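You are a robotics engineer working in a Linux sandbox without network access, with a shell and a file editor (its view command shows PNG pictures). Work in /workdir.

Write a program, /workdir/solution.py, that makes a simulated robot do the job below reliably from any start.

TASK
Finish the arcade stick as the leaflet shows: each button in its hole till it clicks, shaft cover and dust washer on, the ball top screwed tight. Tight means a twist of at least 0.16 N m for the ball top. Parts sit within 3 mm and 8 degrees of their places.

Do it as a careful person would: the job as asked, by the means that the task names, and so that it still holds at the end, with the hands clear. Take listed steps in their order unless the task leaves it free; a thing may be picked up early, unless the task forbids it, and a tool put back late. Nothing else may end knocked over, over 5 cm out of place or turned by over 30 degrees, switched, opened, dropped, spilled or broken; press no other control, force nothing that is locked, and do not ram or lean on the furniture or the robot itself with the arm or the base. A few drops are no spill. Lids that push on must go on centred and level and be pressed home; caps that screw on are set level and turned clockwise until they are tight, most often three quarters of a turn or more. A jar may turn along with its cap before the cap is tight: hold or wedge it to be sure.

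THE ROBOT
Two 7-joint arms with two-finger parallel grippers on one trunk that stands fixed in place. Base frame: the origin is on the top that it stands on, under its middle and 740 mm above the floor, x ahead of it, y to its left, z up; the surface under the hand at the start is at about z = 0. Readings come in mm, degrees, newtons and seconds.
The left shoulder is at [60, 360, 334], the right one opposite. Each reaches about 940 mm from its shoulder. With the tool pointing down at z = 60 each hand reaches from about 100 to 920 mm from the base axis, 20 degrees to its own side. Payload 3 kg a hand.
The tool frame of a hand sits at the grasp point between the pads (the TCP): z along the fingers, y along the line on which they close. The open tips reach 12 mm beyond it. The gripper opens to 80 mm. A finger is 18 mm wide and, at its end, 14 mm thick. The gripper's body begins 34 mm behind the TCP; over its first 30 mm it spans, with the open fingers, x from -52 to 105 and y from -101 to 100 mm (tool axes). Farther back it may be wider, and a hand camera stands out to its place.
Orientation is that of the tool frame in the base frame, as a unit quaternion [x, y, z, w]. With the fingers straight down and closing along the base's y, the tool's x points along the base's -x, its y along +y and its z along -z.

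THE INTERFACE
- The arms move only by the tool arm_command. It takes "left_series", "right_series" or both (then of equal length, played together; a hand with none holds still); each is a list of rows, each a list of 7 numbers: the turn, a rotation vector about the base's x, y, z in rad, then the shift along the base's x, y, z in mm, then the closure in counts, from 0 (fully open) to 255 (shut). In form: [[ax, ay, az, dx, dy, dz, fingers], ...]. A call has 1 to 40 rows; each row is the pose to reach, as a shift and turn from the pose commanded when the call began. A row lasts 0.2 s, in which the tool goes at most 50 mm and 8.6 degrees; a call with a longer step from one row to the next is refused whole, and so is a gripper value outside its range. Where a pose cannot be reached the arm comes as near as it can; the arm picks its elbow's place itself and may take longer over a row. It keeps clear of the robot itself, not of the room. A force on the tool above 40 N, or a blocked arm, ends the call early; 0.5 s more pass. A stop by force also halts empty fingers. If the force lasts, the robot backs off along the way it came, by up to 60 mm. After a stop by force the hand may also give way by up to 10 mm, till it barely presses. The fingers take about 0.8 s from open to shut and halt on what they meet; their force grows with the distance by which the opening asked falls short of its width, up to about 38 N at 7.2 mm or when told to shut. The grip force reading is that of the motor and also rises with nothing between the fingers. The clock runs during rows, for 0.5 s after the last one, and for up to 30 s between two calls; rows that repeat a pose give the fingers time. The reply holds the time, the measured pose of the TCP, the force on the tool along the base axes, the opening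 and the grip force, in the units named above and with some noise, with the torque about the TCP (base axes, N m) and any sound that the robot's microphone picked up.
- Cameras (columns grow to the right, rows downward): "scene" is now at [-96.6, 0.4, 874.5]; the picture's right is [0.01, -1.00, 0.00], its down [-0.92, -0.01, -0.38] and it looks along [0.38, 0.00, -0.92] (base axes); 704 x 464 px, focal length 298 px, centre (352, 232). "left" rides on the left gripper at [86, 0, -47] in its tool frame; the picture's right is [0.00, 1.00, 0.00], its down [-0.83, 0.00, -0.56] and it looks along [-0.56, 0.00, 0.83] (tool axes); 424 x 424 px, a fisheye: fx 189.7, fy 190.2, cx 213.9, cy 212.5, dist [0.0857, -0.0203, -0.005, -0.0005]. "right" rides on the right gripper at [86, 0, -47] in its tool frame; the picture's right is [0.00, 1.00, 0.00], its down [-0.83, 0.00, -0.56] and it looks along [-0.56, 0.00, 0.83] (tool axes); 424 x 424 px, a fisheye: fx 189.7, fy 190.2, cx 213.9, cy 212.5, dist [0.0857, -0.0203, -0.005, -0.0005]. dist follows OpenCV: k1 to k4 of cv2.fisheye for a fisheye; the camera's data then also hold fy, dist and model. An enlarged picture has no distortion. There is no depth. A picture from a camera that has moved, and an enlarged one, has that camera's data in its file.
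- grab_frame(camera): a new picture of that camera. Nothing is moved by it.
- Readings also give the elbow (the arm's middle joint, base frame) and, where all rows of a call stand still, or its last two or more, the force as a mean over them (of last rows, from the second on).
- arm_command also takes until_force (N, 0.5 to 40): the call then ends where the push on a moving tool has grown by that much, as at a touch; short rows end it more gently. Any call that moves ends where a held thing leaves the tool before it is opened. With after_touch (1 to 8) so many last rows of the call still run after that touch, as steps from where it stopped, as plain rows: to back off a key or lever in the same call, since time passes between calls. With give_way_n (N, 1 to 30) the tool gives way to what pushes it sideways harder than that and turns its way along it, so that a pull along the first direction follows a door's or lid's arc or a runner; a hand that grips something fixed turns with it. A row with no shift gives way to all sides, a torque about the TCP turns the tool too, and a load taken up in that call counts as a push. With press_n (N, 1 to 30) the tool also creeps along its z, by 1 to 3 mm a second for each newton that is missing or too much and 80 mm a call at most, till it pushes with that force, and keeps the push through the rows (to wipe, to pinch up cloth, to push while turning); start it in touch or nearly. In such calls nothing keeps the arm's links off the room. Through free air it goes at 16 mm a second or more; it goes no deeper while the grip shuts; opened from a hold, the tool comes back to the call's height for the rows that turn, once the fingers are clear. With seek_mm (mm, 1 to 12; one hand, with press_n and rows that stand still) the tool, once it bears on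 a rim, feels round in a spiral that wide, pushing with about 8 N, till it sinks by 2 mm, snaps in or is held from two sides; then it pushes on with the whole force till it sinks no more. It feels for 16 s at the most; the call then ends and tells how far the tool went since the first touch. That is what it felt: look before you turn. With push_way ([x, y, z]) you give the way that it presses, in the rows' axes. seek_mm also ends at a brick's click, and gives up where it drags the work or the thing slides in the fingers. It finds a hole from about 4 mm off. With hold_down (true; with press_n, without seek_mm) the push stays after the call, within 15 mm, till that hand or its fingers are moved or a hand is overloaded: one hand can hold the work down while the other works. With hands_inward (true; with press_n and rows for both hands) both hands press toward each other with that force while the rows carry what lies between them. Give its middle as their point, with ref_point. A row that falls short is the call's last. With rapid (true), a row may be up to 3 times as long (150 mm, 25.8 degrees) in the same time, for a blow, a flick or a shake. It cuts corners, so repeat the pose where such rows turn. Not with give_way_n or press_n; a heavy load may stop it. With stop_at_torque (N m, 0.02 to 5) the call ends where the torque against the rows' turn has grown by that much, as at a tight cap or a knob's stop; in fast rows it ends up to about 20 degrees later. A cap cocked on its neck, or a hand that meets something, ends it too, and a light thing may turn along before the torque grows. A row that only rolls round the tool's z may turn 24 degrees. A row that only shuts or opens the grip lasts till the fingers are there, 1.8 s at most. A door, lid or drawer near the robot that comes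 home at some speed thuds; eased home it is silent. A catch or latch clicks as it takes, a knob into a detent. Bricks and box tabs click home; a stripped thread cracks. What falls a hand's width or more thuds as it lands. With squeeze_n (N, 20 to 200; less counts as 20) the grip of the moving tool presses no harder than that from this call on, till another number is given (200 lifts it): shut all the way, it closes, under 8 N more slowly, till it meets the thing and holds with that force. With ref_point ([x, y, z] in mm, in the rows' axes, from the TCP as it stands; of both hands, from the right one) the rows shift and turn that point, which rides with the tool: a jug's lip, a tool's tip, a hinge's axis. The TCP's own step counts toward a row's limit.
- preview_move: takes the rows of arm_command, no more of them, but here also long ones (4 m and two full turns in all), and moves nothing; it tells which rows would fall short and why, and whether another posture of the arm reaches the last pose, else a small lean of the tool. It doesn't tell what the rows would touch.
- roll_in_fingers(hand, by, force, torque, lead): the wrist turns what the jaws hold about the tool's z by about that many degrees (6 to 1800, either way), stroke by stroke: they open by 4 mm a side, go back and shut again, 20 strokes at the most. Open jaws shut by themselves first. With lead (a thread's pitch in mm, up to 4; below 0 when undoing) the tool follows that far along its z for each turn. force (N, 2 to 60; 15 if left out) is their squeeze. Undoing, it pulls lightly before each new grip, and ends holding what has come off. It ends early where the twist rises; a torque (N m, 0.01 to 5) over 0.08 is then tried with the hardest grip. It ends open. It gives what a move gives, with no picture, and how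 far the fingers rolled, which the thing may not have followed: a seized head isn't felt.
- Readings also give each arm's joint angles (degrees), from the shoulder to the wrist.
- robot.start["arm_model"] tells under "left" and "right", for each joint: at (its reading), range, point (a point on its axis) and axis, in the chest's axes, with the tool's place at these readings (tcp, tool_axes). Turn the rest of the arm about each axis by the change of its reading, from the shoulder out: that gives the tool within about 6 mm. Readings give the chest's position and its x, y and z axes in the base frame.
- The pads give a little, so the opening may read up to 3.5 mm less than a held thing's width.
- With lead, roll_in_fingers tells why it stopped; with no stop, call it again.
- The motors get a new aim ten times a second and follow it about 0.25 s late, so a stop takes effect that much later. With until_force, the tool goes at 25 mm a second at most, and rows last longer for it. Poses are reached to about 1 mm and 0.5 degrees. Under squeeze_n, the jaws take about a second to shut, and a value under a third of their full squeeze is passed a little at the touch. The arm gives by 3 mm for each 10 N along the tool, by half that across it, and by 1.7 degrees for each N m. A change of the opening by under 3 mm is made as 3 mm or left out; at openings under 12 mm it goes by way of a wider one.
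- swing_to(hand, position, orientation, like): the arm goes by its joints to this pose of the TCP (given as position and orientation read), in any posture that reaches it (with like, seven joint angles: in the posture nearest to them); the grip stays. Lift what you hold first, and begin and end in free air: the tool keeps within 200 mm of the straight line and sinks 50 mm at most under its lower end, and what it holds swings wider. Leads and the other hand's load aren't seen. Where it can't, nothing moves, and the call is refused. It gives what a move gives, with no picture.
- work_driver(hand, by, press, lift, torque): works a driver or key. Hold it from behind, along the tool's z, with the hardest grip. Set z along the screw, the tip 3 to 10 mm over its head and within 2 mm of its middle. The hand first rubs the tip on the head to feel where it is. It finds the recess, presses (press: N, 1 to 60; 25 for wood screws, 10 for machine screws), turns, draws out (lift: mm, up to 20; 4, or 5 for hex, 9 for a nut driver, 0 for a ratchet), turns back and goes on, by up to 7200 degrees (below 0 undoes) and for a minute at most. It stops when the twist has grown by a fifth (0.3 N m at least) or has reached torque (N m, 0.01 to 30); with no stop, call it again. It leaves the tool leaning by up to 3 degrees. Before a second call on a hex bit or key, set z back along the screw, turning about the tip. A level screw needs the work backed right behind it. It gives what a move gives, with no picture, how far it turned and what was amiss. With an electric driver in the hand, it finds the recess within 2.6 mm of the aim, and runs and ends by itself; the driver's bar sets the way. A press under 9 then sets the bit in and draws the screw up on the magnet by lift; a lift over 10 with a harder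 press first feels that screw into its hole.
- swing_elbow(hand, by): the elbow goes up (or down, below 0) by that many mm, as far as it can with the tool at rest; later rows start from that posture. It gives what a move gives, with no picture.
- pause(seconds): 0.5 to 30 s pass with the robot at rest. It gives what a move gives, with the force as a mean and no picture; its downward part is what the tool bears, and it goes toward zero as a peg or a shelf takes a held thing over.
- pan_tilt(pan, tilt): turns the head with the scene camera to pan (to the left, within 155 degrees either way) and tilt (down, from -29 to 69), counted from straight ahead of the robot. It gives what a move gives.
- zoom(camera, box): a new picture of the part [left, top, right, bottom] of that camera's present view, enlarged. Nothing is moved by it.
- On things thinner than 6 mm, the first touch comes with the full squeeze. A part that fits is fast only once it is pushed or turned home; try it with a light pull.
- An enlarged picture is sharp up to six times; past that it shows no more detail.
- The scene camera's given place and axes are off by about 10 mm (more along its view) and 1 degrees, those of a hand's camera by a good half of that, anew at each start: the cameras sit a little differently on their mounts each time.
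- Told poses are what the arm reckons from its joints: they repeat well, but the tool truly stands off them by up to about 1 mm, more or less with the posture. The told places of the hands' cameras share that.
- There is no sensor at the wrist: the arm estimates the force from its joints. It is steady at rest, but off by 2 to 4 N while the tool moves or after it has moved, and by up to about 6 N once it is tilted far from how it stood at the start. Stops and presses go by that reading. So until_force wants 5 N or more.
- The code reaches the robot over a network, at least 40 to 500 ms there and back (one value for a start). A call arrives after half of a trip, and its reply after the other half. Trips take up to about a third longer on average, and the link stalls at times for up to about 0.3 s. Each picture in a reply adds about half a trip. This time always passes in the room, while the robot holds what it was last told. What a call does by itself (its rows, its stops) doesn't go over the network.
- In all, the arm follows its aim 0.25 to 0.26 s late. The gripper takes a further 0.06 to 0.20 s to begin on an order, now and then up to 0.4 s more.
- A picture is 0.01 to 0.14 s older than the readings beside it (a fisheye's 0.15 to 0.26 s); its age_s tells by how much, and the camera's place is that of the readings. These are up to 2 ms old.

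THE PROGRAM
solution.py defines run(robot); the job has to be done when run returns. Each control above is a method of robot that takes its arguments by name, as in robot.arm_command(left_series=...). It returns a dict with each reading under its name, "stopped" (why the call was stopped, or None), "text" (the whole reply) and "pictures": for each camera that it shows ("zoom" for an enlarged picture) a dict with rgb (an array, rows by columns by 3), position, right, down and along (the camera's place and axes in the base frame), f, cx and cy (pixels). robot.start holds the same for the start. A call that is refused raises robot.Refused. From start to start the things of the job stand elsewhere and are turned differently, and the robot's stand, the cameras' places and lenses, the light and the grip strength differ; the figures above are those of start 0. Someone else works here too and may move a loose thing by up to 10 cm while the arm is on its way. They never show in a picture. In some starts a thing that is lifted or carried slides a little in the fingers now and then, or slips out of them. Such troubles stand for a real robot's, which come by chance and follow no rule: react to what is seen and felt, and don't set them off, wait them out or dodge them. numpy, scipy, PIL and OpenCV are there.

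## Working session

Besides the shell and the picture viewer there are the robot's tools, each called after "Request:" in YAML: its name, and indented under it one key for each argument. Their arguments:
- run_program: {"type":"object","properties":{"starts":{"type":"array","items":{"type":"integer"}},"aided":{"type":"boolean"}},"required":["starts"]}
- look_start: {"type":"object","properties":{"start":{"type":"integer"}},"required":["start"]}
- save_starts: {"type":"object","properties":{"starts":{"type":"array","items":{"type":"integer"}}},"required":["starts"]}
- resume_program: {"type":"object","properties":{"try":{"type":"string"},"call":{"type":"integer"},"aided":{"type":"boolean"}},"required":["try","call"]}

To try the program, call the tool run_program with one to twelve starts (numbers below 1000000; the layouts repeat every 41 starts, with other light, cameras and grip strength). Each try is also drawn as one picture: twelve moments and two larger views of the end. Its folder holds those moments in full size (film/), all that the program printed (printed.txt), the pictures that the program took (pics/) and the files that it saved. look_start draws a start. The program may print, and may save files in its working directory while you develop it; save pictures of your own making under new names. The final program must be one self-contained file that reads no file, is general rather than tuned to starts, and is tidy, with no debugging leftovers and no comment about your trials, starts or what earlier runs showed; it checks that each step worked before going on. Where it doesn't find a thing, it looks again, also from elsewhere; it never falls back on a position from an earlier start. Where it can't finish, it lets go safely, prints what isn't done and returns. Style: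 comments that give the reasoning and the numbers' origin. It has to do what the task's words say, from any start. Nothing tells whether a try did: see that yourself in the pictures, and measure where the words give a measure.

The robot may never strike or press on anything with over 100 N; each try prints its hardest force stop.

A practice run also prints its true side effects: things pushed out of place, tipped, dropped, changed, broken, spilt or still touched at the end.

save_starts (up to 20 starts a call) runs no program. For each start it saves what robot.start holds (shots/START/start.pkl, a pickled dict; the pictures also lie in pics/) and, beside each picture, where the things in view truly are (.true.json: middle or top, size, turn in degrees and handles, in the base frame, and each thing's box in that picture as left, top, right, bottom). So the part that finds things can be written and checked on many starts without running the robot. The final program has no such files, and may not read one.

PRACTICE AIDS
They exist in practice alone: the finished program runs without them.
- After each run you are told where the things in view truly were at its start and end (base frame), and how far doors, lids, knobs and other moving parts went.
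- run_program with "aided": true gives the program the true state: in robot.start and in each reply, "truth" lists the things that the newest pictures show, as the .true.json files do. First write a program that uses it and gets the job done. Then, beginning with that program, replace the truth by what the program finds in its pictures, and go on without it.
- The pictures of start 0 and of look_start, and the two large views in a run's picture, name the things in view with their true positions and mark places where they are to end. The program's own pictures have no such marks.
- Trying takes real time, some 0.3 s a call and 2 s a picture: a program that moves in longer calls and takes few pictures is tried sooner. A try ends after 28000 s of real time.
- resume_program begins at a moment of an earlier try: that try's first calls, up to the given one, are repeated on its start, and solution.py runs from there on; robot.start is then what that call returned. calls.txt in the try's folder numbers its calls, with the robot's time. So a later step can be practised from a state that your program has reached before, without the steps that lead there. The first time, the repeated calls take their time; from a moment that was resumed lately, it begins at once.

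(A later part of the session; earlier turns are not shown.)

```bash
cd /workdir; cat src/d_*.py src/e_*.py
```

```text
# ---------------------------------------------------------------------------- cameras and arms

def told_place(picture):
    axes = np.column_stack([picture["right"], picture["down"], picture["along"]])
    return Body(picture["position"], Rotation.from_matrix(axes).as_matrix())


class Camera:
    """error is how the camera truly stands from its told place: a shift and a turn, own axes."""

    def __init__(self, robot, name):
        self.robot, self.name, self.error = robot, name, np.zeros(6)
        self.lens = robot.start["pictures"][name]
        self.size = np.array(self.lens["rgb"].shape[1::-1], float)
        self.told = told_place(self.lens)

    def pixels(self, place, points):
        lens, p = self.lens, place.local(points)
        flat = p[:, :2] / np.maximum(p[:, 2:], 1)
        if lens.get("model") == "fisheye":
            r = np.linalg.norm(flat, axis=1, keepdims=True) + 1e-9
            t = np.arctan(r)
            flat *= t * (1 + sum(k * t ** (2 * n + 2) for n, k in enumerate(lens["dist"]))) / r
        return flat * lens["f"] + [lens["cx"], lens["cy"]]

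    def zoom(self, points):
        """An enlarged picture that holds these points."""
        pixels = self.pixels(corrected(self.told, self.error), points)
        low, high = np.clip([pixels.min(0), pixels.max(0)], 0, self.size)
        half = self.size / 2 * np.clip(((high - low) / self.size).max(), 1 / 6, 0.99)
        middle = np.clip((low + high) / 2, half + 1, self.size - half - 1)
        box = np.r_[middle - half, middle + half].tolist()
        picture = self.robot.zoom(camera=self.name, box=box)["pictures"]["zoom"]
        self.told = told_place(picture)
        place = corrected(self.told, self.error)
        rgb = cv2.GaussianBlur(picture["rgb"].astype(np.float32), (0, 0), 0.7)
        return View(rgb, place.at, place.axes, picture["f"], (picture["cx"], picture["cy"]))


class Pose(Body):
    """A place of the tool. At yaw 0 and pitch 0 it points down with its camera toward the robot;
    a pitch below 0 leans it toward the camera's side. The jaws always close level."""

    def __init__(self, at, yaw, pitch=0.):
        super().__init__(at, turn(UP, yaw) @ np.diag([-1., 1., -1.]) @ turn(EY, pitch))
        self.yaw, self.pitch = float(yaw), float(pitch)

    def raised(self, by, back=0.):
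        """So much higher, and so much farther back along the tool."""
        return self.placed(self.at + by * UP - back * self.axes[:, 2])

    def toward(self, other, share):
        return Pose(self.at + share * (other.at - self.at),
                    self.yaw + share * (other.yaw - self.yaw),
                    self.pitch + share * (other.pitch - self.pitch))

    def steps_to(self, other, length, degrees):
        """How many steps of that length or turn it is to the other pose."""
        return max(distance(self.at, other.at) / length,
                   np.hypot(other.yaw - self.yaw, other.pitch - self.pitch) / degrees)


TIPS = 12.  # how far the fingers reach beyond the tool's point


def finger_boxes(opening):
    """Pads and shanks in the tool's frame, as measured in pictures."""
    y = opening / 2
    return [box for s in (-1, 1) for box in (Box((-9, 9), (s * y, s * (y + 15)), (-6, TIPS)),
                                             Box((-10.5, 10.5), (s * y, s * (y + 26)), (-34, -6)))]


# The rest of the hand, likewise: its bar, the lug on its back, the camera and its stalk.
HAND_BOXES = [Box((-21, 21), (-104, 101), (-70, -34)), Box((-33, 33), (-104, 101), (-155, -70)),
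              Box((-52, -31), (-17, 17), (-87, -47)), Box((72, 110), (-15, 15), (-88, -47)),
              Box((30, 72), (-15, 15), (-110, -80))]


def closure_for(opening):
    return int(round(255 * np.clip(1 - opening / 80, 0, 1)))


SHOULDER = np.array([60., 360., 334.])  # the left one
ALOFT = np.array([403., 0., 66.])  # from the shoulder to a hand that is high over everything

# The robot keeps its hands well clear of its own two columns and of its mast. Each row is a point
# of the tool and its least distance from a column and from the mast; fitted to what preview_move
# allows, they are good to 7 mm.
KEEP_CLEAR = np.array([(0, 0, 0, 92, 94), (0, -50, -30, 140, 68), (0, 0, -30, 140, 60),
                       (0, 50, -30, 140, 68), (0, -110, -36, 0, 68), (0, 110, -36, 0, 68),
                       (0, 0, -90, 171, 60), (0, 0, -207, 195, 60), (62, 0, -65, 144, 46)])


def crowding(pose):
    """By how much the hand may be too near the robot itself."""
    x, y, _ = pose.world(KEEP_CLEAR[:, :3]).T
    gaps = np.column_stack([np.hypot(x - 52, np.abs(y) - SHOULDER[1]), np.hypot(x + 3, y)])
    return max(0., (KEEP_CLEAR[:, 3:] + 7 - gaps).max())


class Arm:
    def __init__(self, robot, side):
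        self.robot, self.side, self.sign = robot, side, 1 if side == "left" else -1
        self.shoulder = SHOULDER * [1, self.sign, 1]
        # Parked here it hides nothing from the scene camera and is out of the other's way.
        self.home = self.aloft(48 * self.sign, 20 * self.sign)
        self.camera, self.closure = Camera(robot, side), 0
        self.mount = self.camera.told.seen_from(self.told_tool(robot.start))
        self.held = None  # the part in the fingers, in the tool's frame
        self.read(robot.start)

    def told_tool(self, reply):
        axes = Rotation.from_quat(reply[f"{self.side}_orientation"]).as_matrix()
        return Body(reply[f"{self.side}_position"], axes)

    def note(self, tool):
        self.tool = tool
        self.camera.told = self.mount.carried_by(tool)
        # The last joint tells which way round the tool is wound.
        rough = heading(tool.at - self.shoulder) + self.sign * self.joints[6]
        yaw = rough + wrap(heading(tool.axes[:, 1]) - 90 - rough)
        along = Pose(tool.at, yaw).axes.T @ tool.axes[:, 2]
        self.pose = Pose(tool.at, yaw, np.degrees(np.arctan2(along[0], along[2])))

    def read(self, reply):
        """Takes in a reply; tells whether the call ran through."""
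        self.joints = reply[f"{self.side}_joint angles"]
        self.note(self.told_tool(reply))
        self.text, self.opening = reply["text"], reply[f"{self.side}_gripper_width"]
        self.cramped = "out of reach" in self.text
        return not reply["stopped"] and not self.cramped

    def rows(self, poses, start):
        rows, last = [], np.zeros(3)
        for pose in poses:
            vector = Rotation.from_matrix(pose.axes @ start.axes.T).as_rotvec()
            # Past half a turn the vector goes on growing instead of jumping to the other side.
            last = min(vector, vector - 2 * np.pi * unit(vector), key=lambda v: distance(v, last))
            rows.append([*last.tolist(), *(pose.at - start.at).tolist(), self.closure])
        return rows

    def command(self, rows, **options):
        return self.read(self.robot.arm_command(**{f"{self.side}_series": rows}, **options))

    def stay(self, count=1, **options):
        return self.command([[0., 0., 0., 0., 0., 0., self.closure]] * count, **options)

    def go(self, goal, pace=45., **options):
        """Along a straight line, easing in and out, at pace mm a row; tells whether it got there.
        Rows count from the measured pose, which also takes out any standing error."""
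        steps, ramp = self.pose.steps_to(goal, pace, 7.5), 0.35 if pace > 5 else 1.
        speeds = np.array([1.])
        while speeds.sum() < steps or speeds[0] > ramp:
            count = np.arange(1, len(speeds) + 2)
            speeds = np.minimum(1, ramp * np.minimum(count, count[::-1]))
        poses = [self.pose.toward(goal, share) for share in speeds.cumsum() / speeds.sum()]
        poses.append(goal)  # time to settle
        start = self.tool
        for first in range(0, len(poses), 40):
            if not self.command(self.rows(poses[first:first + 40], start), **options):
                return False
            start = poses[first:first + 40][-1]
        return True

    def travel(self, *path, **options):
        """A move through free air, with whatever is held."""
        for pose in path:
            if self.pose.steps_to(pose, 1.5, 1) < 1 and pose is not path[-1]:
                continue
            clear = self.go(pose, **options)
            if self.cramped:  # on a long way the elbow may sag toward the mast
                self.raise_elbow()
                clear = self.go(pose, **options)
            expect(self.held is None or self.opening > 5, "the part slipped from the fingers")
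            expect(clear, "a move was stopped")

    def raise_elbow(self):
        with suppress(self.robot.Refused):
            self.read(self.robot.swing_elbow(hand=self.side, by=300))

    def follow(self, route):
        """The last leg of a route leads down among the things, so it ends at a touch."""
        self.travel(*route[:-1])
        self.travel(route[-1], pace=25, until_force=12)

    def aloft(self, bearing, yaw):
        return Pose(self.shoulder + turn(UP, bearing) @ ALOFT, yaw)

    def swing(self, pose):
        """By the joints from one pose aloft to another, to end with the elbow straight up. Along
        rows the arm picks its elbow's place itself and drifts into postures that reach less."""
        bearing = heading(pose.at - self.shoulder)
        joints = [-self.sign * bearing, -28, 0, 136, 0, 72, self.sign * (pose.yaw - bearing)]
        if np.abs(np.subtract(self.joints, joints)).max() > 30:
            with suppress(self.robot.Refused):
                self.read(self.robot.swing_to(
                    hand=self.side, position=pose.at.tolist(), like=joints,
                    orientation=Rotation.from_matrix(pose.axes).as_quat().tolist()))

    def face(self, goal):
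        """An arm that is aloft turns toward the goal, as far as the mast and its joints let it."""
        if self.pose.at[2] > self.home.at[2] - 10:
            bearing = self.sign * np.clip(self.sign * heading(goal.at - self.shoulder), -58, 48)
            easy = self.easy_yaw(self.aloft(bearing, 0).at)
            self.swing(self.aloft(bearing, np.clip(goal.yaw, easy - 140, easy + 140)))

    def reaches(self, *path):
        poses = []
        for start, end in zip([self.pose, *path], path):
            count = int(start.steps_to(end, 400, 30)) + 1
            poses += [start.toward(end, (k + 1) / count) for k in range(count)]
        reply = self.robot.preview_move(**{f"{self.side}_series": self.rows(poses, self.tool)})
        self.cramped = "every row is in reach" not in reply["text"]
        return not self.cramped

    def set_jaws(self, opening, **options):
        self.closure = closure_for(opening)
        self.stay(**options)

    def look(self, points):
        """An enlarged picture of these points, with the own hand as what may hide them."""
        view = self.camera.zoom(np.asarray(points))
        # The picture tells the orientation more finely than the reading. Its place is taken from
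        # the reading, so that what is seen and what is moved share one frame.
        self.note(Body(self.tool.at, self.camera.told.axes @ self.mount.axes.T))
        view.at, view.screens = self.eye(self.tool).at, self.screens()
        return view

    def screens(self):
        return [box.carried_by(self.tool) for box in finger_boxes(self.opening) + HAND_BOXES[:1]]

    def eye(self, pose):
        """The true place of the camera, were the tool at this pose."""
        return corrected(self.mount.carried_by(pose), self.camera.error)

    def easy_yaw(self, at):
        """The last joint's range of 328 degrees lies about the arm's heading, 45 degrees inward."""
        return heading(at - self.shoulder) - 45 * self.sign

    def unwound(self, at, yaw):
        """The turn of this yaw that the last joint can take."""
        return self.easy_yaw(at) + wrap(yaw - self.easy_yaw(at))

    def wrist(self, pose):
        """The wrist joint lies 210 mm behind the tool and 88 mm off its axis, toward the arm."""
        back = pose.world([0, 0, -210])
        return back + 88 * unit(np.cross(pose.axes[:, 2],
                                         np.cross(self.shoulder - back, pose.axes[:, 2])))

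    def strain(self, pose):
        """A price for poses near the robot, or near the end of a joint's range. The wrist can be
        235 to 725 mm from the shoulder, and on its way up a low one has to pass it."""
        reach = self.wrist(pose) - self.shoulder
        span, passing = np.linalg.norm([reach, at_height(reach, max(reach[2], 0))], axis=1)
        twist = abs(pose.yaw - self.easy_yaw(pose.at))
        return (0.3 * max(0., 300 - passing, span - 620) + 2 * max(0., 255 - passing, span - 700)
                + 0.5 * max(0., twist - 110) + 5 * crowding(pose))

    def effort(self, pose):
        """A small price for the way there, to settle ties."""
        return 0.008 * distance(self.pose.at, pose.at) + 0.02 * abs(self.pose.yaw - pose.yaw)


def around(point, radius):
    """Points that frame a ball of this radius, for a picture."""
    return point + radius * unit(grid(*[(-1., 0., 1.)] * 3))


# ------------------------------------------------------------------------ the map of the table

CELL = 2.
MAP_X, MAP_Y = np.arange(-100, 760, CELL), np.arange(-800, 800, CELL)
MAP = grid(MAP_X, MAP_Y, [0.]).reshape(len(MAP_X), len(MAP_Y), 3)
# The parts lie between the arms, from the mast to the leaflets; one that fell may roll farther.
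FIELD = grid([0., 590.], [-500., 480.], [0.])
OUTFIELDS = [grid([0., 690.], [0., side], [0.]) for side in (-790, 790)]
# The mast with its clamp and foot, and an arm's foot; measured in pictures.
MAST = [Box((-100, 25), (-25, 25), (0, 900)), Box((0, 84), (-29, 29), (0, 118)),
        Box((-100, 50), (-50, 50), (0, 55))]
ARM_FOOT_RADIUS = 80.
WALL_X = 690.


class Spot(namedtuple("Spot", "kinds patch view levels holes alone")):
    """A patch in a view that may be a part of one of these kinds, resting on one of these levels
    or in one of these holes; alone is how free of furniture it stands (0..1)."""

    def place(self, level):
        """Seen from aside, a part's middle stands nearer the camera than its patch."""
        ground, height = MAP[self.patch].mean(0), level - self.kinds[0].shape.foot
        return ground + (self.view.at - ground) * height / self.view.at[2]

    @cached_property
    def at(self):
        return self.place(self.levels[0])

    def guesses(self, kind):
        return [*(part for level in self.levels
                  for part in ways_to_rest(kind, self.place(level), level)),
                *(part for hole in self.holes for part in ways_to_sink(kind, hole))]

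    def likeness(self, kind):
        """About 1 for a part of this kind that stands free, and under 0.3 for most else."""
        trust = {k: recognise(self.view, ways_to_rest(k, self.at, self.levels[0]), 4)[1]
                 for k in self.kinds}
        return max(0., 0.3 + 2 * trust[kind] - max(trust.values())) ** 3 * self.alone ** 2


def cells(points):
    """Map coordinates in OpenCV's order: column (y), then row (x)."""
    return ((points[..., :2] - [MAP_X[0], MAP_Y[0]]) / CELL)[..., ::-1]


def footprint(points):
    mask = np.zeros(MAP.shape[:2], np.uint8)
    cv2.fillConvexPoly(mask, cv2.convexHull(np.round(cells(points) * 16).astype(np.int32)), 1,
                       shift=4)
    return mask > 0


def grown(mask, by):
    return cv2.dilate(mask.astype(np.uint8), disc(by / CELL)) > 0


def opened(mask, width):
    """Without what is narrower than width."""
    return cv2.morphologyEx(mask.astype(np.uint8), cv2.MORPH_OPEN, disc(width / CELL / 2)) > 0


def patches(mask, least, most):
    """The connected patches whose area lies between these many square mm."""
    count, labels, stats, _ = cv2.connectedComponentsWithStats(mask.astype(np.uint8))
    return [labels == k for k in range(1, count) if least < stats[k, 4] * CELL ** 2 < most]


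def from_arm_feet():
    return np.hypot(MAP[..., 0] - SHOULDER[0], np.abs(MAP[..., 1]) - SHOULDER[1])


def find_case(view, done, yaws=range(0, 360, 4)):
    """Matches a grey panel with marks at its holes against the picture, then fits its edges."""
    points = MAP[::2, ::2] + PANEL * UP
    rgb = cv2.resize(view.sample(MAP + PANEL * UP), points.shape[1::-1], None, 0, 0, cv2.INTER_AREA)
    seen, grey = view.shows(points), np.clip(rgb.mean(-1), 0, 255)
    usual = cv2.medianBlur(grey.astype(np.uint8), 15) + 10.
    panel = seen & (name_colours(rgb) == "white") & (grey < 1.5 * usual)
    marked = seen * np.clip(4 * np.abs(grey + 10 - usual) / usual + ~panel, 0, 1)
    ticks = 2 * CELL * np.arange(-45, 46)
    near = grid(ticks, ticks, [0.]).reshape(len(ticks), len(ticks), 3)
    seats = np.array([step.seat[:2] for step in STEPS])
    best = (-np.inf,)
    for yaw in yaws:
        flat = (near @ turn(UP, yaw))[..., :2]
        outside = (np.abs(flat) - Case.HALF).max(-1)
        from_seat = np.linalg.norm(flat[..., None, :] - seats, axis=-1).min(-1)
        plain, rim, holes = (outside < -4) & (from_seat > 18), abs(outside - 12) < 8, from_seat < 13
        score = sum(cv2.filter2D(layer.astype(np.float32), -1, yes / yes.sum() - no / no.sum())
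                    for layer, yes, no in ((panel, plain, rim), (marked, holes, plain)))
        top = np.unravel_index(score.argmax(), score.shape)
        if score[top] > best[0]:
            best = (score[top], Case(points[top], yaw, done))
    case = fit([view], best[1], (10, 10, 5), (0.01, 0.01, 5), (8, 6, 4, 3, 2, 2))
    return Case(case.at, heading(case.axes[:, 0]), done) if support([view], case) > 0.4 else None


def rough_calibration(views, case):
    """A hand camera's shift misplaces the case by a step that turns with the hand. So views from
    several sides give a first guess of both: the case, and the camera's error."""
    yaws = heading(case.axes[:, 0]) + np.arange(-8, 9, 4)
    found = [(view, seen) for view in views for seen in [find_case(view, case.done, yaws)] if seen]
    expect(len(found) > 2, "the hand camera sees the case from too few sides")
    rows = np.vstack([np.hstack([np.eye(2), -view.axes[:2]]) for view, _ in found])
    answer = np.linalg.lstsq(rows, np.ravel([seen.at[:2] for _, seen in found]), rcond=0.01)[0]
    return found[0][1].placed(at_height(answer, PANEL)), np.r_[answer[2:], 0, 0, 0]


def find_board(view, peg):
    boards = [Board(at_height(peg, 0), turn(UP, yaw)) for yaw in range(0, 360, 6)]
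    board = max(boards, key=lambda b: support([view], b))
    board = fit([view], board, (2, 2, 0.01), (0.01, 0.01, 5), (3, 2))
    return board if support([view], board) > 0.42 else None


def ways_to_rest(kind, at, level):
    """Upright, on its head, and on its side in every direction; on the case also leaning."""
    shape, axes = kind.shape, [UP]
    if shape is TUBE:
        axes += list(circle(12)[:6])
    elif shape in (LARGE, SMALL):  # lying, a button rests on its flange and its foot: 5 degrees up
        axes += [-UP, *(circle(12) + 0.09 * UP)]
    if level > Board.SEAT and shape is not SPHERE:
        axes += list(0.4 * circle(8) + UP)
    return [Part(kind, at, axis).resting(level) for axis in axes]


def ways_to_sink(kind, hole):
    """Over an open hole a button is down on its tabs, or lies across it, or is cocked by some
    30 degrees between its rims; the heights follow from the sizes of both."""
    if kind.shape not in (LARGE, SMALL):
        return []
    return [Part(kind, hole - 5 * UP),
            *(Part(kind, hole + 10 * UP, way + 0.2 * UP) for way in circle(12)),
            *(Part(kind, hole + 3 * way + 8 * UP, 0.58 * way + UP) for way in circle(12))]


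def recognise(view, guesses, reach):
    """The part that best explains the picture within reach of one of these, and its support."""
    def slid(part):
        swivel = 15 if 10 < part.tilt < 170 else 0.01
        return fit([view], part, (reach, reach, 0.3), (0.01, 0.01, swivel), (reach, reach / 2, 2))

    def settled(part):
        """It may also lean on something or stand on something thin, most of all on the case."""
        leeway = 3 if part.at[2] > Board.SEAT + 10 else 1
        return fit([view], part, (2, 2, leeway), 0.01 if part.kind is BALL else 4 * leeway,
                   (1 + leeway, 2, 1.5, 1, 1))

    best = sorted(map(slid, guesses), key=lambda part: -support([view], part))[:3]
    return max(((part, support([view], part)) for part in map(settled, best)), key=lambda t: t[1])


class Survey:
    """What one picture from above tells: spots that may be parts, and how high all else may be."""

    def __init__(self, view, case, board):
        self.view, self.board, self.spots = view, board, []
        self.holes = [case.mouth(step) for step in BUTTON_STEPS if step not in case.done]
        self.loose = {step.kind for step in STEPS if step not in case.done}
        rgb, seen = view.sample(MAP), view.shows(MAP)
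        seen[seen] = ~view.hidden(MAP[seen], view.screens)
        # The table's wood tells the light's colour cast.
        wood = seen & (name_colours(rgb) == "table")
        names = name_colours(rgb, np.median(chroma(rgb[wood]), 0) - COLOUR_VALUES[0]
                             if wood.any() else 0.)
        wood, grey = seen & (names == "table"), rgb.mean(-1)
        self.panel = seen & self.shadow(case.world(grid(*np.outer(Case.HALF - 4, [-1, 1]), [0.])))
        fitted = np.any([self.shadow(part.skin()) for part in case.fittings()], 0)
        mast = np.vstack([MAST[1].skin(300), grid([-100., 55.], [-55., 55.], [0., 120.])])
        explained = grown(self.shadow(case.block().skin(300)) | self.shadow(mast), 5)
        free, light = seen & ~grown(fitted, 4), np.median(grey[seen & (wood | explained)])
        ground = wood | explained | grown(opened(seen & (grey < 0.5 * light), 100), 6)  # or a mat

        # Glare bleaches much of a glossy cap, so the colours vote over a few mm round each cell.
        # It also blurs the line between red and orange; the shapes tell those apart later.
        families = ((RED, BALL, ORANGE), (YELLOW,), (GREEN,), (BLUE,))
        masks = [free & np.isin(names, [kind.colour for kind in kinds]) for kinds in families]
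        votes = np.array([cv2.GaussianBlur(mask.astype(np.float32), (0, 0), 5 / CELL)
                          for mask in masks])
        vivid, winner = votes.sum(0) > 0.3, votes.argmax(0)
        for k, kinds in enumerate(families):
            for patch in patches(opened(vivid & (winner == k), 14), 250, 6000):
                # Buttons printed on the leaflet have no ground round them.
                if ground[grown(patch, 12) & ~grown(patch, 4)].mean() > 0.3:
                    explained |= grown(patch, 6)
                    for piece in self.split(patch):
                        self.add(kinds, piece, 1.)

        # White parts are grey patches too small to be furniture, or bright ones on the panel.
        other = seen & ~wood & ~explained
        pale = (other & ~grown(opened(other, 50), 2) & (from_arm_feet() > ARM_FOOT_RADIUS + 25)
                & (grey > 0.4 * light))
        if self.panel.any():
            pale |= opened(free & self.panel & ~grown(vivid, 6)
                           & (grey > 1.5 * np.median(grey[self.panel])), 8)
        for patch in patches(opened(grown(pale, 2), 10), 150, 2200):
            alone = (wood | explained)[grown(patch, 12) & ~grown(patch, 3)].mean()
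            if alone > 0.5:
                self.add((WASHER if patch.sum() * CELL ** 2 > 950 else COVER,), patch, alone)
            if alone > 0.9:
                other &= ~grown(patch, 4)
        self.other, self.bare = opened(other, 8) | ~seen, ~grown(~opened(wood, 8), 4)

    def shadow(self, points):
        """The cells of the map that these points hide from the camera."""
        eye = self.view.at
        return footprint(eye + (points - eye) * eye[2] / np.maximum(eye[2] - points[:, 2:], 1))

    def add(self, kinds, patch, alone):
        kinds = [kind for kind in kinds if kind in self.loose]
        if kinds:
            spot = Spot(kinds, patch, self.view, [0], [], alone)
            if self.panel[patch].mean() > 0.6:
                holes = [hole for hole in self.holes if distance(hole, spot.place(PANEL)) < 32]
                spot = spot._replace(levels=[PANEL], holes=holes)
            elif WASHER in kinds:
                spot = spot._replace(levels=[Board.SEAT, Board.HEIGHT, 0])
            elif self.board and self.board.covers(spot.place(Board.HEIGHT)):
                spot = spot._replace(levels=[0, Board.HEIGHT])
            self.spots.append(spot)

    def split(self, patch):
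        """Parts of one colour may touch: a patch much larger than one button is cut across."""
        middle = MAP[patch].mean(0)
        count = int(patch.sum() / self.shadow(Part(RED, middle).resting(0).skin()).sum() + 0.62)
        along = (MAP - middle) @ np.linalg.svd(MAP[patch] - middle, full_matrices=False)[2][0]
        cuts = np.quantile(along[patch], np.linspace(0, 1, max(count, 1) + 1))
        return [patch & (along >= low) & (along <= high) for low, high in zip(cuts, cuts[1:])]

    def guess_heights(self):
        """One picture gives no heights, so these err on the high side: the things on the rack
        stand a little in from its edge and are 105 mm high at most, and the leaflets at the back
        rise by 1.65 mm for each mm from their feet, to 265 mm."""
        other = ~opened(~self.other, 24)
        inward = cv2.distanceTransform(other.astype(np.uint8), cv2.DIST_L2, 5) * CELL
        behind = np.zeros(other.shape, np.float32)
        for row in np.flatnonzero(MAP_X > 420):
            behind[row] = (behind[row - 1] + CELL) * other[row]
        heights = np.maximum(np.minimum(5 * inward, 108), np.minimum(2 * behind, 270))
        # Nothing can reach up into a line of sight that ends on the bare table.
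        eye = self.view.at
        for z in range(10, 270, 10):
            beyond = cells(eye + (MAP + z * UP - eye) * eye[2] / (eye[2] - z)).astype(np.float32)
            clear = cv2.remap(self.bare.astype(np.uint8), beyond, None, cv2.INTER_NEAREST) > 0
            heights[clear] = np.minimum(heights[clear], z)
        return heights
```

```bash
cd /workdir; cat src/f_*.py
```

```text
# ------------------------------------------------------------------------------------ planning

# From so far over a grasp and back along the tool the camera sees the part well past the fingers.
HOVER = (25., 35.)
BARRED = 1e5  # the price of a pose at which the hand would hit something
LANE_X = 420.  # along this line both arms reach everywhere, clear of their own columns
PITCHES = (-36, 60)  # beyond these the hand touches the table with a part standing on it
STRAIGHT = 13.  # with more pitch than this the finger tips come too low over the other buttons

# How a part goes on: where its foot meets the case (over the panel), how far it is lowered from
# there, how far it must have gone to be surely in its hole or over the shaft, the hardest push for
# that, the pitches that the hand may have, and the price of setting it down to take it anew.
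# A button's chamfers alone let it sink by 3.5 mm, and past 8 mm the fingers would meet its
# neighbours. The washer is hard to get off the bare table. The ball turns about the tool's axis.
Entry = namedtuple("Entry", "height depth least push pitches regrasp")
ENTRIES = {**{step.kind: Entry(0, 8, 6, 18, (-STRAIGHT, STRAIGHT), 30) for step in BUTTON_STEPS},
           COVER: Entry(37, 37, 22, 12, (-STRAIGHT, STRAIGHT), 30),
           WASHER: Entry(37, 28, 22, 8, (-STRAIGHT, 45), 300),
           BALL: Entry(37, 9, 2, 8, (0, 0), 30)}


class Option(namedtuple("Option", "cost arm pose opening")):
    """A way to hold a part or to put it somewhere; the least costly one in reach is taken."""

    def is_like(self, other):
        return self.arm is other.arm and self.pose.steps_to(other.pose, 30, 20) < 1


class Room:
    """How high things stand over each cell of the map, as layers with a price for entering."""
    # The price of each mm that fingers or hand dip into a layer, and how many mm count: for what is
    # known, with three margins, and for what is guessed, without a margin and with one.
    PRICES = ((1e6, 10), (2, 10), (0.7, 10), (4, 60), (0.3, 60))

    def __init__(self, case, board, spots, guess):
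        known = np.where((from_arm_feet() < ARM_FOOT_RADIUS) | (MAP[..., 0] > WALL_X), 900., 0.)
        lumps = [case.block().skin(300) + 1.5 * UP, *(box.skin(1000) for box in MAST),
                 *(part.skin() for part in case.fittings()),
                 *(Part(spot.kinds[0], spot.at).skin() for spot in spots)]
        if board:
            lumps += [board.corners() + Board.HEIGHT * UP,
                      *(board.world(peg + 5 * circle(8) + Board.PEG_HEIGHT * UP)
                        for peg in Board.PEGS)]
        for points in lumps:
            known = np.maximum(known, footprint(points) * points[:, 2].max())
        self.taken = np.maximum(known, guess) > 0

        def widened(heights, by):
            return cv2.dilate(heights.astype(np.float32), disc(by / CELL))

        self.layers = np.dstack([*(widened(known, by) for by in (2, 6, 12)),
                                 guess, widened(guess, 16)])

    def dips(self, points):
        column, row = np.clip(np.round(cells(points)).astype(int), 0,
                              np.array(MAP.shape[1::-1]) - 1).T
        return np.maximum(0., (self.layers[row, column] - points[:, 2:]).max(0))

    def risk(self, arm, pose, hand):
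        """The price of standing at this pose; hand is what outline() gives."""
        fingers, body = (pose.world(points) for points in hand)
        groups = [fingers - UP, np.vstack([body - 3 * UP, around(arm.wrist(pose), 75)])]
        return sum(price * min(dip, most) for points in groups
                   for dip, (price, most) in zip(self.dips(points), self.PRICES))

    def sees(self, eye, target):
        return self.dips(np.linspace(target, eye, 40)[2:])[[0, 3]].max() == 0

    def clearings(self, near):
        """Places on the bare table with much room round them and in easy reach, best first."""
        room = cv2.distanceTransform((~self.taken).astype(np.uint8), cv2.DIST_L2, 5) * CELL
        handy = (np.abs(MAP - [335, 0, 0]) < [185, 400, 1]).all(-1) & (from_arm_feet() > 260)
        worth = handy * (np.minimum(room, 90) + 0.1 * np.minimum(from_arm_feet(), 380)
                         - 0.03 * np.linalg.norm(MAP - near, axis=-1))
        for _ in range(7):
            place = MAP[np.unravel_index(worth.argmax(), worth.shape)]
            worth = worth * (np.linalg.norm(MAP - place, axis=-1) > 70)
            yield place


# The last link of the arm is a drum round the tool's axis behind the hand.
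HAND_BODY = np.vstack([*(box.skin(9) for box in HAND_BOXES),
                       *(50 * circle(24) - back * UP for back in range(110, 291, 30))])


@lru_cache(None)
def outline(opening):
    return np.vstack([box.skin(4) for box in finger_boxes(opening)]), HAND_BODY


def laden_outline(arm):
    fingers, body = outline(round(arm.opening))
    return np.vstack([fingers, arm.held.skin()]) if arm.held else fingers, body


def climbs(pose, height):
    """Ways from the pose up to that height: straight up and, from a leaning pose, back along the
    tool, which keeps the wrist away from an overhanging shoulder."""
    rise = max(0., height - pose.at[2])
    slanted = [pose.raised(0, rise / -pose.axes[2, 2])] if abs(pose.pitch) > STRAIGHT else []
    return slanted + [pose.raised(rise)]


def route(room, arm, goal, *onward):
    """Poses that lead up, across and down to the goal, such that the onward ones are in reach
    too. A low way is preferred: what slips from the fingers then has not far to fall."""
    arm.face(goal)
    hand = laden_outline(arm)

    def price(path):
        # Straight up from where the hand stands is always free.
        legs = path if distance(path[0].at[:2], arm.pose.at[:2]) < 1 else [arm.pose, *path]
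        poses = [a.toward(b, share) for a, b in zip(legs, legs[1:])
                 for share in np.linspace(0, 1, int(a.steps_to(b, 20, 10)) + 2)]
        risk = max(room.risk(arm, pose.raised(-10), hand) for pose in poses)
        strain = np.mean(np.sort([arm.strain(pose) for pose in poses])[-5:])
        return risk + strain + path[-2].at[2] / 20 + 2 * len(path)

    direct = [[start, end, goal] for height in (100, 135, 200, 300)[arm.held is None:]
              for start, end in product(climbs(arm.pose, height), climbs(goal, height))]
    by_lane = [[start, *(Pose([LANE_X, *pose.at[1:]], pose.yaw) for pose in (start, end)), end, goal]
               for start, end, _ in direct]
    ways = [way for paths in (direct, by_lane)
            for way in sorted(zip(map(price, paths), paths), key=lambda way: way[0])[:3]]
    for cost, path in sorted(ways, key=lambda way: way[0]):
        if cost < BARRED and arm.reaches(*path, *onward):
            return path
    return None


def loosen(room, arm):
    """Short steps take a cramped arm to where it moves more freely."""
    def price(pose):
        return (arm.strain(pose) + room.risk(arm, pose, laden_outline(arm))
                + (abs(pose.at[0] - LANE_X) - pose.at[2]) / 20)

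    for _ in range(3):
        steps = 30 * unit(grid((-1, 0, 1), (-1, 0, 1), (0, 1)))
        for pose in sorted((arm.pose.placed(arm.pose.at + step) for step in steps), key=price):
            if price(pose) < BARRED and arm.reaches(pose) and arm.go(pose, 10, until_force=8):
                break


def by_cost(room, options):
    """The options from the least costly on. The room's price is slow to reckon, so it is added
    only to those that come up."""
    queue = sorted((option.cost, k, False) for k, option in enumerate(options))
    while queue:
        cost, k, priced = heapq.heappop(queue)
        _, arm, pose, opening = options[k]
        if priced:
            yield options[k]._replace(cost=cost)
        else:
            cost += room.risk(arm, pose, outline(round(opening)))
            if cost < BARRED:
                heapq.heappush(queue, (cost, k, True))


def righting_pitch(held):
    """The tool's pitch at which the held part stands most nearly upright."""
    return float(np.degrees(np.arctan2(held.axis[0], -held.axis[2])))


def held_tilt(held, pitch):
    return angle(Pose(np.zeros(3), 0, pitch).axes @ held.axis, UP)


def goes_on(held, leeway=0.):
    """Whether the part can go on as it is held."""
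    if held.kind is BALL:
        return held_tilt(held, 0) < 1 + leeway
    pitch, (least, most) = righting_pitch(held), ENTRIES[held.kind].pitches
    return least - leeway < pitch < most + leeway and held_tilt(held, pitch) < 5


def under_floor(pose, floor):
    """How much higher the pose must be for its finger tips to clear the floor."""
    return max(0., floor + 1.5 - pose.world([(-9, 0, TIPS), (9, 0, TIPS)])[:, 2].min())


def grasp_pose(part, yaw, pitch, aside=0.):
    """The part's grip lies 4 mm short of the finger tips, toward their lower corner; a ball taken
    straight lies in the middle of the pads. aside shifts the grasp along the tool's x.
    Also tells by how much the floor keeps the tips from getting that far down."""
    pose = Pose(np.zeros(3), yaw, pitch)
    bite = np.array([np.clip(aside - 6 * np.sin(np.radians(pitch)), -7, 7), 0,
                     3 if part.kind is BALL and abs(pitch) < STRAIGHT else 8])
    along = abs(part.axis @ pose.axes[:, 1]) > 0.7  # taken end to end
    pose = pose.placed(part.at + (0 if along else part.shape.grip) * part.axis - pose.axes @ bite)
    bottom = part.at[2] - part.depth
    short = under_floor(pose, PANEL if bottom > Board.PEG_HEIGHT else min(bottom, Board.HEIGHT))
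    return pose.raised(short), short


def grasps(room, arms, part, onward, inertia):
    """Every way to take the part, priced by how well it can then be stood upright and brought to
    its seat; inertia weighs the way there."""
    options, skin = [], part.skin() - part.at
    ends = [part, Part(part.kind, part.at, -part.axis)] if part.kind is COVER else [part]
    for part in ends if part.tilt > 45 else [max(ends, key=lambda end: end.axis[2])]:
        lying = 15 < part.tilt < 165
        step = 90 if lying and part.kind is not BALL else 15
        for yaw, pitch, aside in grid(heading(part.axis) * lying + np.arange(0, 360, step),
                                      np.arange(PITCHES[0], PITCHES[1] + 1, 3), (0, -5, 5)):
            pose, short = grasp_pose(part, yaw, pitch, aside)
            held, opening = part.seen_from(pose), np.ptp(skin @ pose.axes[:, 1]) + 10
            needed = righting_pitch(held)
            left = held_tilt(held, np.clip(needed, *np.add(PITCHES, (3, -3))))
            cost = (0.4 * abs(needed) + 3 * abs(aside) + 10 * short
                    + 2 * max(0., left - part.shape.topple / 2) + 80 * (left > part.shape.topple)
                    + 25 * (not room.sees(arms[0].eye(pose.raised(*HOVER)).at, part.at)))
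            for arm in arms:
                pose = Pose(pose.at, arm.unwound(pose.at, yaw), pitch)
                own = arm.strain(pose) + inertia * arm.effort(pose)
                own += onward(arm, needed) if goes_on(held) else ENTRIES[part.kind].regrasp
                options.append(Option(cost + own, arm, pose, opening))
    return options


def next_grasp(room, arms, part, onward):
    """The price of taking up a part that is set down so; one that leans needs a steep pitch."""
    if part.tilt < part.shape.topple:
        return min(arm.strain(Pose(part.at, arm.easy_yaw(part.at))) + onward(arm, 0)
                   for arm in arms)
    poses = [(arm, grasp_pose(part, arm.unwound(part.at, heading(part.axis) + side), pitch)[0])
             for arm in arms for side, pitch in ((0, PITCHES[1] - 3), (180, PITCHES[0] + 6))]
    return min(100., *(arm.strain(pose) + room.risk(arm, pose, outline(46)) for arm, pose in poses))


def holding(held, foot, yaw, pitch):
    """The pose of the tool that puts the held part's foot at this point."""
    pose = Pose(np.zeros(3), yaw, pitch)
    return pose.placed(foot - pose.axes @ held.foot)


def placings(arm, held, foot, pitches):
    """Every way to bring the held part's foot to this point and let go there."""
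    options, opening = [], np.ptp(held.skin()[:, 1]) + 9
    for yaw, pitch in grid(np.arange(0, 360, 15), pitches):
        pose = holding(held, foot, arm.unwound(foot, yaw), pitch)
        low = held.carried_by(pose)
        pose = pose.raised(foot[2] + low.depth - low.at[2])
        pose = pose.raised(under_floor(pose, foot[2]))
        cost = 4 * held_tilt(held, pitch) + arm.strain(pose) + arm.effort(pose)
        options.append(Option(cost, arm, pose, opening))
    return options


def prospects(room, arms, kind, foot):
    """Gives onward(arm, pitch): how much worse than the best it is for an arm that holds such a
    part at that pitch to bring its foot to this point. At worst it hands the part over."""
    part, entry = Part(kind, 200 * UP), ENTRIES[kind]
    pitches = [p for p in range(*PITCHES, 3) if entry.pitches[0] <= p <= entry.pitches[1]]

    def price(arm, pitch):
        options = placings(arm, part.seen_from(grasp_pose(part, 0, pitch)[0]), foot, [pitch])
        return next((option.cost for option in by_cost(room, options)), BARRED)

    prices = np.array([[price(arm, pitch) for pitch in pitches] for arm in arms])
    prices = np.minimum(prices - prices.min(), entry.regrasp)
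    return lambda arm, pitch: np.interp(pitch, pitches, prices[arms.index(arm)])
```

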